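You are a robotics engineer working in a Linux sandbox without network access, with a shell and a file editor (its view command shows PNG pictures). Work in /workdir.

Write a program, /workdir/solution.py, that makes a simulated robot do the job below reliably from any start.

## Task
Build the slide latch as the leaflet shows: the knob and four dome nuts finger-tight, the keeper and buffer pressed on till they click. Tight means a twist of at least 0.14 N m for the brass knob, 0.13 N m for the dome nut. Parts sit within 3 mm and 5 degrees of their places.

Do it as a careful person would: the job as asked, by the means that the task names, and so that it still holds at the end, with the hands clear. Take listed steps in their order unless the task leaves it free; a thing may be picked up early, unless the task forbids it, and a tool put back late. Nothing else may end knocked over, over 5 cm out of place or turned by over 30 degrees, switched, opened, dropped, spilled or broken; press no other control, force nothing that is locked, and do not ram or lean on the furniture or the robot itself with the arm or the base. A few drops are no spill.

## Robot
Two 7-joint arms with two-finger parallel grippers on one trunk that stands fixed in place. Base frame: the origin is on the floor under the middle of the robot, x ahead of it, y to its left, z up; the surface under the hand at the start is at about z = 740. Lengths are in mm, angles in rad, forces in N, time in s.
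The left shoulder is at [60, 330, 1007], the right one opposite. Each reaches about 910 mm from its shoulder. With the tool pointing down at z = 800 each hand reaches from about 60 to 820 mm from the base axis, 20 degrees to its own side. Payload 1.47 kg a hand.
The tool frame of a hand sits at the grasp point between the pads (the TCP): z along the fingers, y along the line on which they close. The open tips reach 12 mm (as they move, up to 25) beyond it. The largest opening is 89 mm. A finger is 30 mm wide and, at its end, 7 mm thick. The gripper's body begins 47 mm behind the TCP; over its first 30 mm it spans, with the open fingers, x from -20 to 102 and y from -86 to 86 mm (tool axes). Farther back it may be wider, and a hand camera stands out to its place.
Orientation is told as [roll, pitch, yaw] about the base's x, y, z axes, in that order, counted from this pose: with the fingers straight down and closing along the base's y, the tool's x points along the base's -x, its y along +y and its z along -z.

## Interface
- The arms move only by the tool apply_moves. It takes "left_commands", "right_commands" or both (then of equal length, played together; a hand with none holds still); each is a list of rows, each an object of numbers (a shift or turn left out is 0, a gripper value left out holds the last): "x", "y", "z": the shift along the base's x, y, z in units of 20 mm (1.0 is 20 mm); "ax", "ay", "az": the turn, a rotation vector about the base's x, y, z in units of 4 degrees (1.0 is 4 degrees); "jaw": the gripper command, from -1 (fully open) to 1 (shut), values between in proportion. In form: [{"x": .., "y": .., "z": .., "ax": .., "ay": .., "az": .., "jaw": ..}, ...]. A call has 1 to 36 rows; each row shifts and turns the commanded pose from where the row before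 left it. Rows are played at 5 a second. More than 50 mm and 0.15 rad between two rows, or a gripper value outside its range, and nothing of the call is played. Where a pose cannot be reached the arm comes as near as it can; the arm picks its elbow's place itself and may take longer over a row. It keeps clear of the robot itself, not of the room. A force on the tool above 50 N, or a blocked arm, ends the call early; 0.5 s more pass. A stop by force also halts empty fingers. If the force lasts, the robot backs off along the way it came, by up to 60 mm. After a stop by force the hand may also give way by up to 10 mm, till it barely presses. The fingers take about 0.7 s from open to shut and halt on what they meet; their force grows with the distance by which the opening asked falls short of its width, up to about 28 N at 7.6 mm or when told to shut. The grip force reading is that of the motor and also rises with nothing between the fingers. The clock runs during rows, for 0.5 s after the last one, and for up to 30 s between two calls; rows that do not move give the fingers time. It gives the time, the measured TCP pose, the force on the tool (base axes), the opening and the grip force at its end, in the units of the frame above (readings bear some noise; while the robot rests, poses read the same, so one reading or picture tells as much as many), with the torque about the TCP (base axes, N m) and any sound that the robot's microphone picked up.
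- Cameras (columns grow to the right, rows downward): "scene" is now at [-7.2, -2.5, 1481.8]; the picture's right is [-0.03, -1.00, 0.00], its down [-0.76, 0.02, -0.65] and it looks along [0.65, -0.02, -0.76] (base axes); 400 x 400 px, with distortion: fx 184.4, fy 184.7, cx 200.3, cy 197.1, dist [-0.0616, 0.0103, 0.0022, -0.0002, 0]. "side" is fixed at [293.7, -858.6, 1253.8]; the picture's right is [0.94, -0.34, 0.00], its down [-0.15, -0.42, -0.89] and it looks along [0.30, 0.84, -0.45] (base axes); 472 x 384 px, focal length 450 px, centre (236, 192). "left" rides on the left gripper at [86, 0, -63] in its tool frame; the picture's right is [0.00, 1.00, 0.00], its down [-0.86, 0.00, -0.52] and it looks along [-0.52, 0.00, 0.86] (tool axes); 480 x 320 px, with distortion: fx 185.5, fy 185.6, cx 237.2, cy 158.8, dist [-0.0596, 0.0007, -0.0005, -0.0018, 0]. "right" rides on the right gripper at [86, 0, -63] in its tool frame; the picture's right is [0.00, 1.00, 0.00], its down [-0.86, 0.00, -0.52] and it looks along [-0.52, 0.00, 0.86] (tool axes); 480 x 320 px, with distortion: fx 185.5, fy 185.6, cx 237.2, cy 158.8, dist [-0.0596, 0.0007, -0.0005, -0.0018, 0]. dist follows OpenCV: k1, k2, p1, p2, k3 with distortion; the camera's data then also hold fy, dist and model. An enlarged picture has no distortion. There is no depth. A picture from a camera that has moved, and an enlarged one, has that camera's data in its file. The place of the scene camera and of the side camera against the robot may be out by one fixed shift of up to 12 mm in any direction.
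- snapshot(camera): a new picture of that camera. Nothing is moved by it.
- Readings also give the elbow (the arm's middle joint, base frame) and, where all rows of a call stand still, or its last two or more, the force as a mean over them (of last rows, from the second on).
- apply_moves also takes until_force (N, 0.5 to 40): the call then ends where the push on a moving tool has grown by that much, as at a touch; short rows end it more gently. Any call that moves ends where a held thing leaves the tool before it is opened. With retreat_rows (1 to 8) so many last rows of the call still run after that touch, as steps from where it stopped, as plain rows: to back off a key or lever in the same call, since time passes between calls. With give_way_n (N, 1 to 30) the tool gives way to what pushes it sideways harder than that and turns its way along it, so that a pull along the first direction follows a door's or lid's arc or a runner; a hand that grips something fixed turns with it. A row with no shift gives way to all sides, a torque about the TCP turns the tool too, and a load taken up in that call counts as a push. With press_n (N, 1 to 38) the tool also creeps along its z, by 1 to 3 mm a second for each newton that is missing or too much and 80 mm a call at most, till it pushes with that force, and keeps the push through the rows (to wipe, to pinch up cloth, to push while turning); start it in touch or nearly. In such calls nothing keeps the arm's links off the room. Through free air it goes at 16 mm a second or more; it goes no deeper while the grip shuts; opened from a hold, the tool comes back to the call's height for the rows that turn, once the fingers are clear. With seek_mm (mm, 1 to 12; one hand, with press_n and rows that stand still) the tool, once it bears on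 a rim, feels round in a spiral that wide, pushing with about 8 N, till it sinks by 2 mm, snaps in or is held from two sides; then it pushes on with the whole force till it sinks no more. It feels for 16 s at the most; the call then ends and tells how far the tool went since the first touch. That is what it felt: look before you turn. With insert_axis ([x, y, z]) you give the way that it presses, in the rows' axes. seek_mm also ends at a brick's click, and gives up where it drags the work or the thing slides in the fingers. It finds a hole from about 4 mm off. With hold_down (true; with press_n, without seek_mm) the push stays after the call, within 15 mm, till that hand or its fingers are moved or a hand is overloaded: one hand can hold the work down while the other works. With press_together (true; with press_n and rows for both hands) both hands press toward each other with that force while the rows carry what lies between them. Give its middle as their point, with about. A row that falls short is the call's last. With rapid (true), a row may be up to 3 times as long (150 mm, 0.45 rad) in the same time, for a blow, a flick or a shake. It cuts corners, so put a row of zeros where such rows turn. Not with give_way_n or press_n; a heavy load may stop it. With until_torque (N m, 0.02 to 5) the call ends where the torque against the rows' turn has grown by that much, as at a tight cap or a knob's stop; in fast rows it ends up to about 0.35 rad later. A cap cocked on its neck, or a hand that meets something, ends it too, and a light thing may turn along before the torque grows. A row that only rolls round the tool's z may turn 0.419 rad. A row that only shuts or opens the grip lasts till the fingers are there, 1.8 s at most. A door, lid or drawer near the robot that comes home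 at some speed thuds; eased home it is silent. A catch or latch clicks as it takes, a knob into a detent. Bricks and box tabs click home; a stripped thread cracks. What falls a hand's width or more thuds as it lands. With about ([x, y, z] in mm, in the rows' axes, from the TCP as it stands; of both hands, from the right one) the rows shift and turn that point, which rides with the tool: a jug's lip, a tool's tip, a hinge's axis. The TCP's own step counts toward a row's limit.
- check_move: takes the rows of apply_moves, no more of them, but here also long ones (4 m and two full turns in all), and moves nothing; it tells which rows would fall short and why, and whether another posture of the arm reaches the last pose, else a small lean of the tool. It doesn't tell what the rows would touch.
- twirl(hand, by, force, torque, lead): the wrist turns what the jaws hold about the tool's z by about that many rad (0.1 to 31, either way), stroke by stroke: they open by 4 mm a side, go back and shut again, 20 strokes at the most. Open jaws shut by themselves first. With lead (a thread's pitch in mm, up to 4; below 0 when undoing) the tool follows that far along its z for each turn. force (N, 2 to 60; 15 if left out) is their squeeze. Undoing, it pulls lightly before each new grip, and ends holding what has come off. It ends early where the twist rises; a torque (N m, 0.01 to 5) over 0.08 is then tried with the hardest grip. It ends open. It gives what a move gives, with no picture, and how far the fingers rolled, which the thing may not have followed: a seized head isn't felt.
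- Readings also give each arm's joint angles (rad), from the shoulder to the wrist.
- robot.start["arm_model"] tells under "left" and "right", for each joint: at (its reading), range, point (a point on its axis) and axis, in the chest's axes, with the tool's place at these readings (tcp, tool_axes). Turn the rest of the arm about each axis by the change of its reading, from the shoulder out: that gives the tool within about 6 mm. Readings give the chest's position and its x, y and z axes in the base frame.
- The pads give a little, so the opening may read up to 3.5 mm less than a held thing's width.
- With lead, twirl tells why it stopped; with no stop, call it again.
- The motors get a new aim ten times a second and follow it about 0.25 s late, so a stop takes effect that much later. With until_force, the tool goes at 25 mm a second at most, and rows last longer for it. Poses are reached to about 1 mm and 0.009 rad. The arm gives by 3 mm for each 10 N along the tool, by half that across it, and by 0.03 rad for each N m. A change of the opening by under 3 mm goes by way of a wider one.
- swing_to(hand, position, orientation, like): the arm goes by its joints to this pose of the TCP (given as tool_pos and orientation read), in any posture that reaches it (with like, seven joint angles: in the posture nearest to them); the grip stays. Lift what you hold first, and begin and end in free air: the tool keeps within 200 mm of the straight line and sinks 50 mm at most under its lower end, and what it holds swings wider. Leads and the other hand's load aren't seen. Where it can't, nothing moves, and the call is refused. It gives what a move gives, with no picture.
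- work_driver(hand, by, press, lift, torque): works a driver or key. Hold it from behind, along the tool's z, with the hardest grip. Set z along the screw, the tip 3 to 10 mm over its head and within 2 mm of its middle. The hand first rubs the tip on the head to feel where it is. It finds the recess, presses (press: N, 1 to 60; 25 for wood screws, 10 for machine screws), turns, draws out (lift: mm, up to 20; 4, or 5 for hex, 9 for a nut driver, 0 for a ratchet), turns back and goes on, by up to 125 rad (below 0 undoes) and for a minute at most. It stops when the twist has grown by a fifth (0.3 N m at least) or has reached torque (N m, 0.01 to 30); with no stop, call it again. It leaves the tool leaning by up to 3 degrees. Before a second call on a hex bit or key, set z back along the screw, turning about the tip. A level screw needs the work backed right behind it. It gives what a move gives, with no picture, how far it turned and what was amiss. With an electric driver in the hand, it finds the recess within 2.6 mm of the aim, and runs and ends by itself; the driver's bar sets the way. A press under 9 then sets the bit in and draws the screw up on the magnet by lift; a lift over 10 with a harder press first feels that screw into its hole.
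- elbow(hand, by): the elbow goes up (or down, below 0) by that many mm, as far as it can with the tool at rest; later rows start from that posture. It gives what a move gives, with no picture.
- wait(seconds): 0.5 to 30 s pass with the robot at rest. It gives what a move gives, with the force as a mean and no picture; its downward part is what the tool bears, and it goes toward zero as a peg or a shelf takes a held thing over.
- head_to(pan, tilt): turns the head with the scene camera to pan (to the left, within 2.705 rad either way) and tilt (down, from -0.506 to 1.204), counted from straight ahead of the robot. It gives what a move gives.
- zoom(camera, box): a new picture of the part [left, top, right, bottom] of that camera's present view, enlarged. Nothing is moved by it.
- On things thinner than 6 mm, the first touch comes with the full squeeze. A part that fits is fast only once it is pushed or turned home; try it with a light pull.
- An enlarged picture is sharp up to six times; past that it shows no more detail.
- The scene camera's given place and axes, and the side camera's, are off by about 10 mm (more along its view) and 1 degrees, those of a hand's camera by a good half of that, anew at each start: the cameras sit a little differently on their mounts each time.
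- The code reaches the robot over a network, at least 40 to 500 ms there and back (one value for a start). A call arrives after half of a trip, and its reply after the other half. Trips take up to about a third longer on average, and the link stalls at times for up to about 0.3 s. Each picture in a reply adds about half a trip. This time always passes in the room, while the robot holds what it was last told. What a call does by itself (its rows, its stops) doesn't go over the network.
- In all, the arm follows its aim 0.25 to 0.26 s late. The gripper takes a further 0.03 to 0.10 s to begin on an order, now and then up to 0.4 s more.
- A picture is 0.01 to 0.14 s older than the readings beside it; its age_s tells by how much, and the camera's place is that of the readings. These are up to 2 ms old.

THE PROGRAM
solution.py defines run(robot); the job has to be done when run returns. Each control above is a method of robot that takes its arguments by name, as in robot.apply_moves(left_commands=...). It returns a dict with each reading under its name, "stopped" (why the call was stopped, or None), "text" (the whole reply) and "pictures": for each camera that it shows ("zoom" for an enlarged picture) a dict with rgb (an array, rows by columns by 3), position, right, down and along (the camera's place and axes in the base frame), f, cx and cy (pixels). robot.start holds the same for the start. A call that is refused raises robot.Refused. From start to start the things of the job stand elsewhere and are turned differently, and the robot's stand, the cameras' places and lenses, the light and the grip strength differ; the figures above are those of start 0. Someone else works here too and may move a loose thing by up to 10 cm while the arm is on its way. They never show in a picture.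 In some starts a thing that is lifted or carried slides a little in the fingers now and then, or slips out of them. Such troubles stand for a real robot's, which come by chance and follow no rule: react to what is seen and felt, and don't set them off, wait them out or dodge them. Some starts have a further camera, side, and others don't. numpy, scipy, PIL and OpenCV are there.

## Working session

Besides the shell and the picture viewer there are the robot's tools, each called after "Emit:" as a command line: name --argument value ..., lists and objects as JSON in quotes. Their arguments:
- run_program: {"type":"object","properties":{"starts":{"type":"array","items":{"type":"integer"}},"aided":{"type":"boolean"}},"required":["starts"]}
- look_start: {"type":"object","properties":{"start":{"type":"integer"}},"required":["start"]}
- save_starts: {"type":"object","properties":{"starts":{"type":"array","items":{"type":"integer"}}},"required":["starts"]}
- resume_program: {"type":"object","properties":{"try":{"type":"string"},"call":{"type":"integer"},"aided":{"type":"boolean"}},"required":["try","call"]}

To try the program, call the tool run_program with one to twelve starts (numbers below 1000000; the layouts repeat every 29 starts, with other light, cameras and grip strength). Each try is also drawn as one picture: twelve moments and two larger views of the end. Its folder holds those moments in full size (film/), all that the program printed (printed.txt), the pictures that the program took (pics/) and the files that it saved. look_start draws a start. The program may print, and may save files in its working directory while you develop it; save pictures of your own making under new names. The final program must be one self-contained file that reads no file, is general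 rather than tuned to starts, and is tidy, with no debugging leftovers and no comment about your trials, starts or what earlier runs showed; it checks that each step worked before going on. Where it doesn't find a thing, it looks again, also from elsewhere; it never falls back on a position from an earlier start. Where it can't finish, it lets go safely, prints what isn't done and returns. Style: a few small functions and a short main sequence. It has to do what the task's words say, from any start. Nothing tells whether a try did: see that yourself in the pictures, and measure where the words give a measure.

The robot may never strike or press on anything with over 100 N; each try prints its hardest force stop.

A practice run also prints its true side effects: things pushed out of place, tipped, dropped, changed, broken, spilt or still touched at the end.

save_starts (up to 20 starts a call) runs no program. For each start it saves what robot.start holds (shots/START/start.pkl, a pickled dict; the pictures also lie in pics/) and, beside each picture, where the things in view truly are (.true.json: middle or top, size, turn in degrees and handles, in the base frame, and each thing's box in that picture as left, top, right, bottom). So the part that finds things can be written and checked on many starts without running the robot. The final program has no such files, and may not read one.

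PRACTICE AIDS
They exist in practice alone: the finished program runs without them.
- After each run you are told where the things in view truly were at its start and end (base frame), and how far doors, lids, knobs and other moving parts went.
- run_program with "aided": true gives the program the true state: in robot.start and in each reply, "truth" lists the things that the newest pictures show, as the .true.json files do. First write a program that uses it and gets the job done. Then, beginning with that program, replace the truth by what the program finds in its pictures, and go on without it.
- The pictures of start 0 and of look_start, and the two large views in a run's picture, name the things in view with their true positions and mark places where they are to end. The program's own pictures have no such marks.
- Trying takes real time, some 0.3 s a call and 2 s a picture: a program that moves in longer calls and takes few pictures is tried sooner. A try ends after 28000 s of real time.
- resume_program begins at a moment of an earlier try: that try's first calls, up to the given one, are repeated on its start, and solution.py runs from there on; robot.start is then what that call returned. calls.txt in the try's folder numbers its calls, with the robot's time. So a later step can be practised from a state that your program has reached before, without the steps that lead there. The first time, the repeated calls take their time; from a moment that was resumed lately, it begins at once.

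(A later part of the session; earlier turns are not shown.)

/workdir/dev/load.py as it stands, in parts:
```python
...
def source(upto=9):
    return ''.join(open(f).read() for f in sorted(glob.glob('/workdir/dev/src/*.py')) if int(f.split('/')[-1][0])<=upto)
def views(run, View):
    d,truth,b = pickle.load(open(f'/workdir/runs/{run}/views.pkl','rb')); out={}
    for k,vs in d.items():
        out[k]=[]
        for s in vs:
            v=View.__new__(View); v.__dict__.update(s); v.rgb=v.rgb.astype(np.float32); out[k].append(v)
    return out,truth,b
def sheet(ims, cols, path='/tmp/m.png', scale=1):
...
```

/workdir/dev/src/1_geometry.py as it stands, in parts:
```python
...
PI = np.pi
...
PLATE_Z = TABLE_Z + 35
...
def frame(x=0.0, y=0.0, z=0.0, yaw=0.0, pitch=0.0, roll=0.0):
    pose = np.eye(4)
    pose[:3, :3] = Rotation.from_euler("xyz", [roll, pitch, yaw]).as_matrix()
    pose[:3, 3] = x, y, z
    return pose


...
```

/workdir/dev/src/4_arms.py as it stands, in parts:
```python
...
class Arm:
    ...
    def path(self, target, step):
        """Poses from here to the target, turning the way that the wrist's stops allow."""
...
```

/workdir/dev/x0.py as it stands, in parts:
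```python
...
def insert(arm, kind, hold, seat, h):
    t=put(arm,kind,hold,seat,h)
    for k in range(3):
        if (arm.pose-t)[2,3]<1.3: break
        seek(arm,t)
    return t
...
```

Emit:
resume_program --try "014_start3" --call 212 --aided true

```text
start 3: the program ran to its end; ended at 575 s after 180 calls; force stops 0; side effects: none; picture: runs/021_start3/film.png
truly, at the start (base frame, mm): nylon liner middle [283.0, -10.0, 748.0], turned -103.0 degrees; bolt guide middle [502.0, 120.0, 751.0], turned -165.0 degrees; nylon liner middle [373.0, -33.0, 748.0], turned 70.0 degrees; bolt guide middle [605.0, 89.0, 751.0], turned -12.0 degrees; slide bar middle [332.0, -175.0, 748.0], turned -98.0 degrees; brass knob middle [495.0, -291.0, 760.0], turned 24.0 degrees; dome nut middle [623.0, -8.0, 749.0], turned -162.0 degrees; dome nut middle [264.0, -271.0, 749.0], turned -40.0 degrees; dome nut middle [619.0, -283.0, 749.0], turned -44.0 degrees; dome nut middle [427.0, -124.0, 749.0], turned 176.0 degrees; brass keeper middle [411.0, 58.0, 751.0], turned 132.0 degrees; rubber buffer middle [439.0, -199.0, 749.0], turned -105.0 degrees; cracked wheel middle [445.0, 330.0, 751.0], turned -90.0 degrees; axle nut middle [520.0, 441.0, 826.0], turned -90.0 degrees; cheek plate middle [520.0, 473.0, 818.0], turned -90.0 degrees; axle nut middle [520.0, 505.0, 826.0], turned -90.0 degrees
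truly, at the end (base frame, mm): nylon liner middle [525.0, -35.0, 780.0], turned -90.0 degrees; bolt guide middle [525.0, -125.0, 786.0], turned -90.0 degrees; nylon liner middle [525.0, -126.0, 780.0], turned 90.0 degrees; bolt guide middle [525.0, -35.0, 786.0], turned 90.0 degrees; slide bar middle [526.0, -80.0, 785.0], turned -90.0 degrees; brass knob middle [495.0, -291.0, 760.0], turned 24.0 degrees; dome nut middle [623.0, -8.0, 749.0], turned -162.0 degrees; dome nut middle [264.0, -271.0, 749.0], turned -40.0 degrees; dome nut middle [619.0, -283.0, 749.0], turned -44.0 degrees; dome nut middle [553.0, -125.0, 806.0], turned -21.0 degrees; brass keeper middle [411.0, 58.0, 751.0], turned 132.0 degrees; rubber buffer middle [525.0, 36.0, 784.0], turned -70.0 degrees; cheek plate middle [520.0, 473.0, 818.0], turned -90.0 degrees; new wheel middle [520.0, 505.0, 794.0], turned -90.0 degrees; cracked wheel middle [445.0, 330.0, 751.0], turned -90.0 degrees; combination spanner middle [360.0, 495.0, 757.0], turned -90.0 degrees
, 813.0], -125.0, 0)]
 stroke 0 17.4 [-0.7  2.1 -1.4] 0.0 16.9   [([553.0, -125.0, 813.0], 116.0, 0)]
 stroke 4 16.9 [-2.2  2.4  0.9] 0.03 16.9   [([553.0, -125.0, 811.0], -5.0, 0)]
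 stroke 8 17.1 [-0.3  0.4  1.5] -0.01 17.1   [([553.0, -125.0, 809.0], -123.0, 0)]
 stroke 12 17.2 [-0.3 -0.6  2.5] -0.01 17.2   [([553.0, -125.0, 807.0], 117.0, 0)]
 stroke 16 19.0 [-4.2 -1.5  7. ] -0.08 15.3 stopped in row 3 (right hand): the torque grew by   [([553.0, -125.0, 806.0], -21.0, 0)]
[[ 0.03  0.08  0.12  0.16  0.19  0.23]
 [ 0.08  0.09  0.03  0.12  0.14  0.14]
 [15.3  15.3  15.3  15.3  15.3  15.3 ]] 
[([553.0, -125.0, 806.0], -21.0, 0)]
  locate buffer [ 0.28 -0.27 -0.  ] 0.0 0.93
shut n 157 [-0.18 -0.23  0.1 ] F [-0.7 -0.4 -0.4] T [0.   0.   0.01] w 20.4 23.7  
  in hand [ 0.98 -0.71 -0.44] [-11.88  -1.06   0.  ] 0.87
touch 4 n 168 [ 0.64 -0.41  8.1 ] F [0.9 1.1 0.9] T [ 0.02  0.03 -0.01] w 19.7 23.9 stopped in row 12 (right hand): the force on the tool changed by as mu 
touch 7 n 169 [ 0.14 -0.41  7.4 ] F [-0.7  0.1  0.6] T [0.03 0.03 0.02] w 19.7 23.4 stopped in row 9 (right hand): the force on the tool changed by as muc 
touch 10 n 170 [ 0.24  0.19 -1.  ] F [-2.   2.4  1.2] T [0.   0.05 0.03] w 19.7 24.1 stopped in row 18 (right hand): the force on the tool changed by as mu heard: snap
[([525.0, 36.0, 784.0], -70.0, 0)]
pull 2 n 172 [ 0.24  0.19 -1.1 ] F [0.5 3.2 1.1] T [ 0.05 -0.09 -0.02] w 19.7 23.6 stopped in row 3 (right hand): the force on the tool changed by as muc 
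pull 4 n 173 [ 0.14  0.19 -1.1 ] F [0.4 3.  0. ] T [ 0.03 -0.08 -0.03] w 19.7 23.7 stopped in row 3 (right hand): the force on the tool changed by as muc 
pull 6 n 174 [ 0.14  0.09 -1.1 ] F [1.  2.7 0.1] T [ 0.06 -0.04  0.03] w 19.7 23.9 stopped in row 7 (right hand): the force on the tool changed by as muc 
pull 9 n 175 [ 0.24  0.19 -1.1 ] F [-0.7  1.3  0.6] T [0.06 0.01 0.  ] w 19.7 23.9 stopped in row 12 (right hand): the force on the tool changed by as mu 
pull 14 n 176 [-0.26 -0.11  5.7 ] F [ 1.3  2.3 -2.4] T [ 0.06 -0.05  0.  ] w 19.7 24.1  heard: pop
touch 4 n 177 [-0.06 -0.21  3.5 ] F [-1.2  3.2 -0.6] T [0.06 0.01 0.01] w 19.7 23.8 stopped in row 8 (right hand): the force on the tool changed by as muc 
touch 7 n 178 [-0.16  0.39 -1.2 ] F [-0.7  2.8 -0.9] T [ 0.13  0.04 -0.01] w 19.7 23.8 stopped in row 10 (right hand): the force on the tool changed by as mu heard: snap
open n 179 [ 0.84 -0.71 -0.2 ] F [ 0.2 -0.4  0. ] T [-0.03 -0.02  0.  ] w 29.8 0.0  
calls 180 pictures 4 real s 329
```

```bash
cd /workdir && head -c -1900 runs/021_start3/printed.txt
```

```text
  locate dome nut [ 0.74 -0.21 -0.  ] 0.09 0.88
shut n 14 [-0.24 -0.39 -0.1 ] F [ 0.6  0.1 -1. ] T [-0.01 -0.01 -0.01] w 16.9 23.8  
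  in hand [-0.19  0.46 -0.18] [-2.74  2.15  1.46] 0.77
touch n 25 [-0.31  0.01  7.1 ] F [0.  1.  0.6] T [ 0.03  0.06 -0.02] w 16.9 24.2 stopped in row 6 (right hand): the force on the tool changed by as muc 
[([553.0, -125.0, 813.0], -125.0, 0)]
pull True -0.1 [([553.0, -125.0, 813.0], -125.0, 0)]
 stroke 0 17.4 [-0.7  2.1 -1.4] 0.0 16.9   [([553.0, -125.0, 813.0], 116.0, 0)]
 stroke 4 16.9 [-2.2  2.4  0.9] 0.03 16.9   [([553.0, -125.0, 811.0], -5.0, 0)]
 stroke 8 17.1 [-0.3  0.4  1.5] -0.01 17.1   [([553.0, -125.0, 809.0], -123.0, 0)]
 stroke 12 17.2 [-0.3 -0.6  2.5] -0.01 17.2   [([553.0, -125.0, 807.0], 117.0, 0)]
 stroke 16 19.0 [-4.2 -1.5  7. ] -0.08 15.3 stopped in row 3 (right hand): the torque grew by   [([553.0, -125.0, 806.0], -21.0, 0)]
[[ 0.03  0.08  0.12  0.16  0.19  0.23]
 [ 0.08  0.09  0.03  0.12  0.14  0.14]
 [15.3  15.3  15.3  15.3  15.3  15.3 ]] 
```

```bash
cd /workdir && cat > /tmp/t3.py <<'EOF'
import sys,time; sys.path.insert(0,'/workdir/dev')
from load import *
exec(source(5))
def tones(rgb):
    log=np.log(np.maximum(rgb,0)+10)
    return np.dstack([log.mean(2),log[...,1]-log[...,0],log[...,1]-log[...,2]])
ims=[]
for run in ('006_start0','006_start7','006_start9'):
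    V,truth,b=views(run,View)
    base=frame(b[0],b[1],PLATE_Z,-PI/2)
    for v in (V['survey','right'][0],V['survey','left'][0]):
        t=tones(v.rgb); g=t[...,1]+t[...,2]
        ref=np.median(t[g>np.percentile(g,60)],0)
        d=t-ref
        print(run,ref,t[g>np.percentile(g,60)].std(0), v.focal)
        ims+= [v.rgb, np.dstack([128+200*d[...,0]]*3), np.dstack([128+600*(d[...,1]+d[...,2])/2]*3), np.dstack([128+600*(d[...,1]-d[...,2])/2]*3)]
sheet(ims,4,scale=0.8)
EOF
python3 /tmp/t3.py
```

```text
006_start0 [4.98 0.01 0.18] [0.16 0.06 0.13] 315.8
006_start0 [4.88 0.05 0.12] [0.2  0.06 0.09] 315.8
006_start7 [4.98 0.   0.17] [0.16 0.05 0.12] 315.8
006_start7 [4.96 0.   0.16] [0.22 0.06 0.1 ] 315.8
006_start9 [5.06 0.05 0.12] [0.19 0.08 0.19] 315.8
006_start9 [5.   0.08 0.1 ] [0.23 0.07 0.13] 315.8
```

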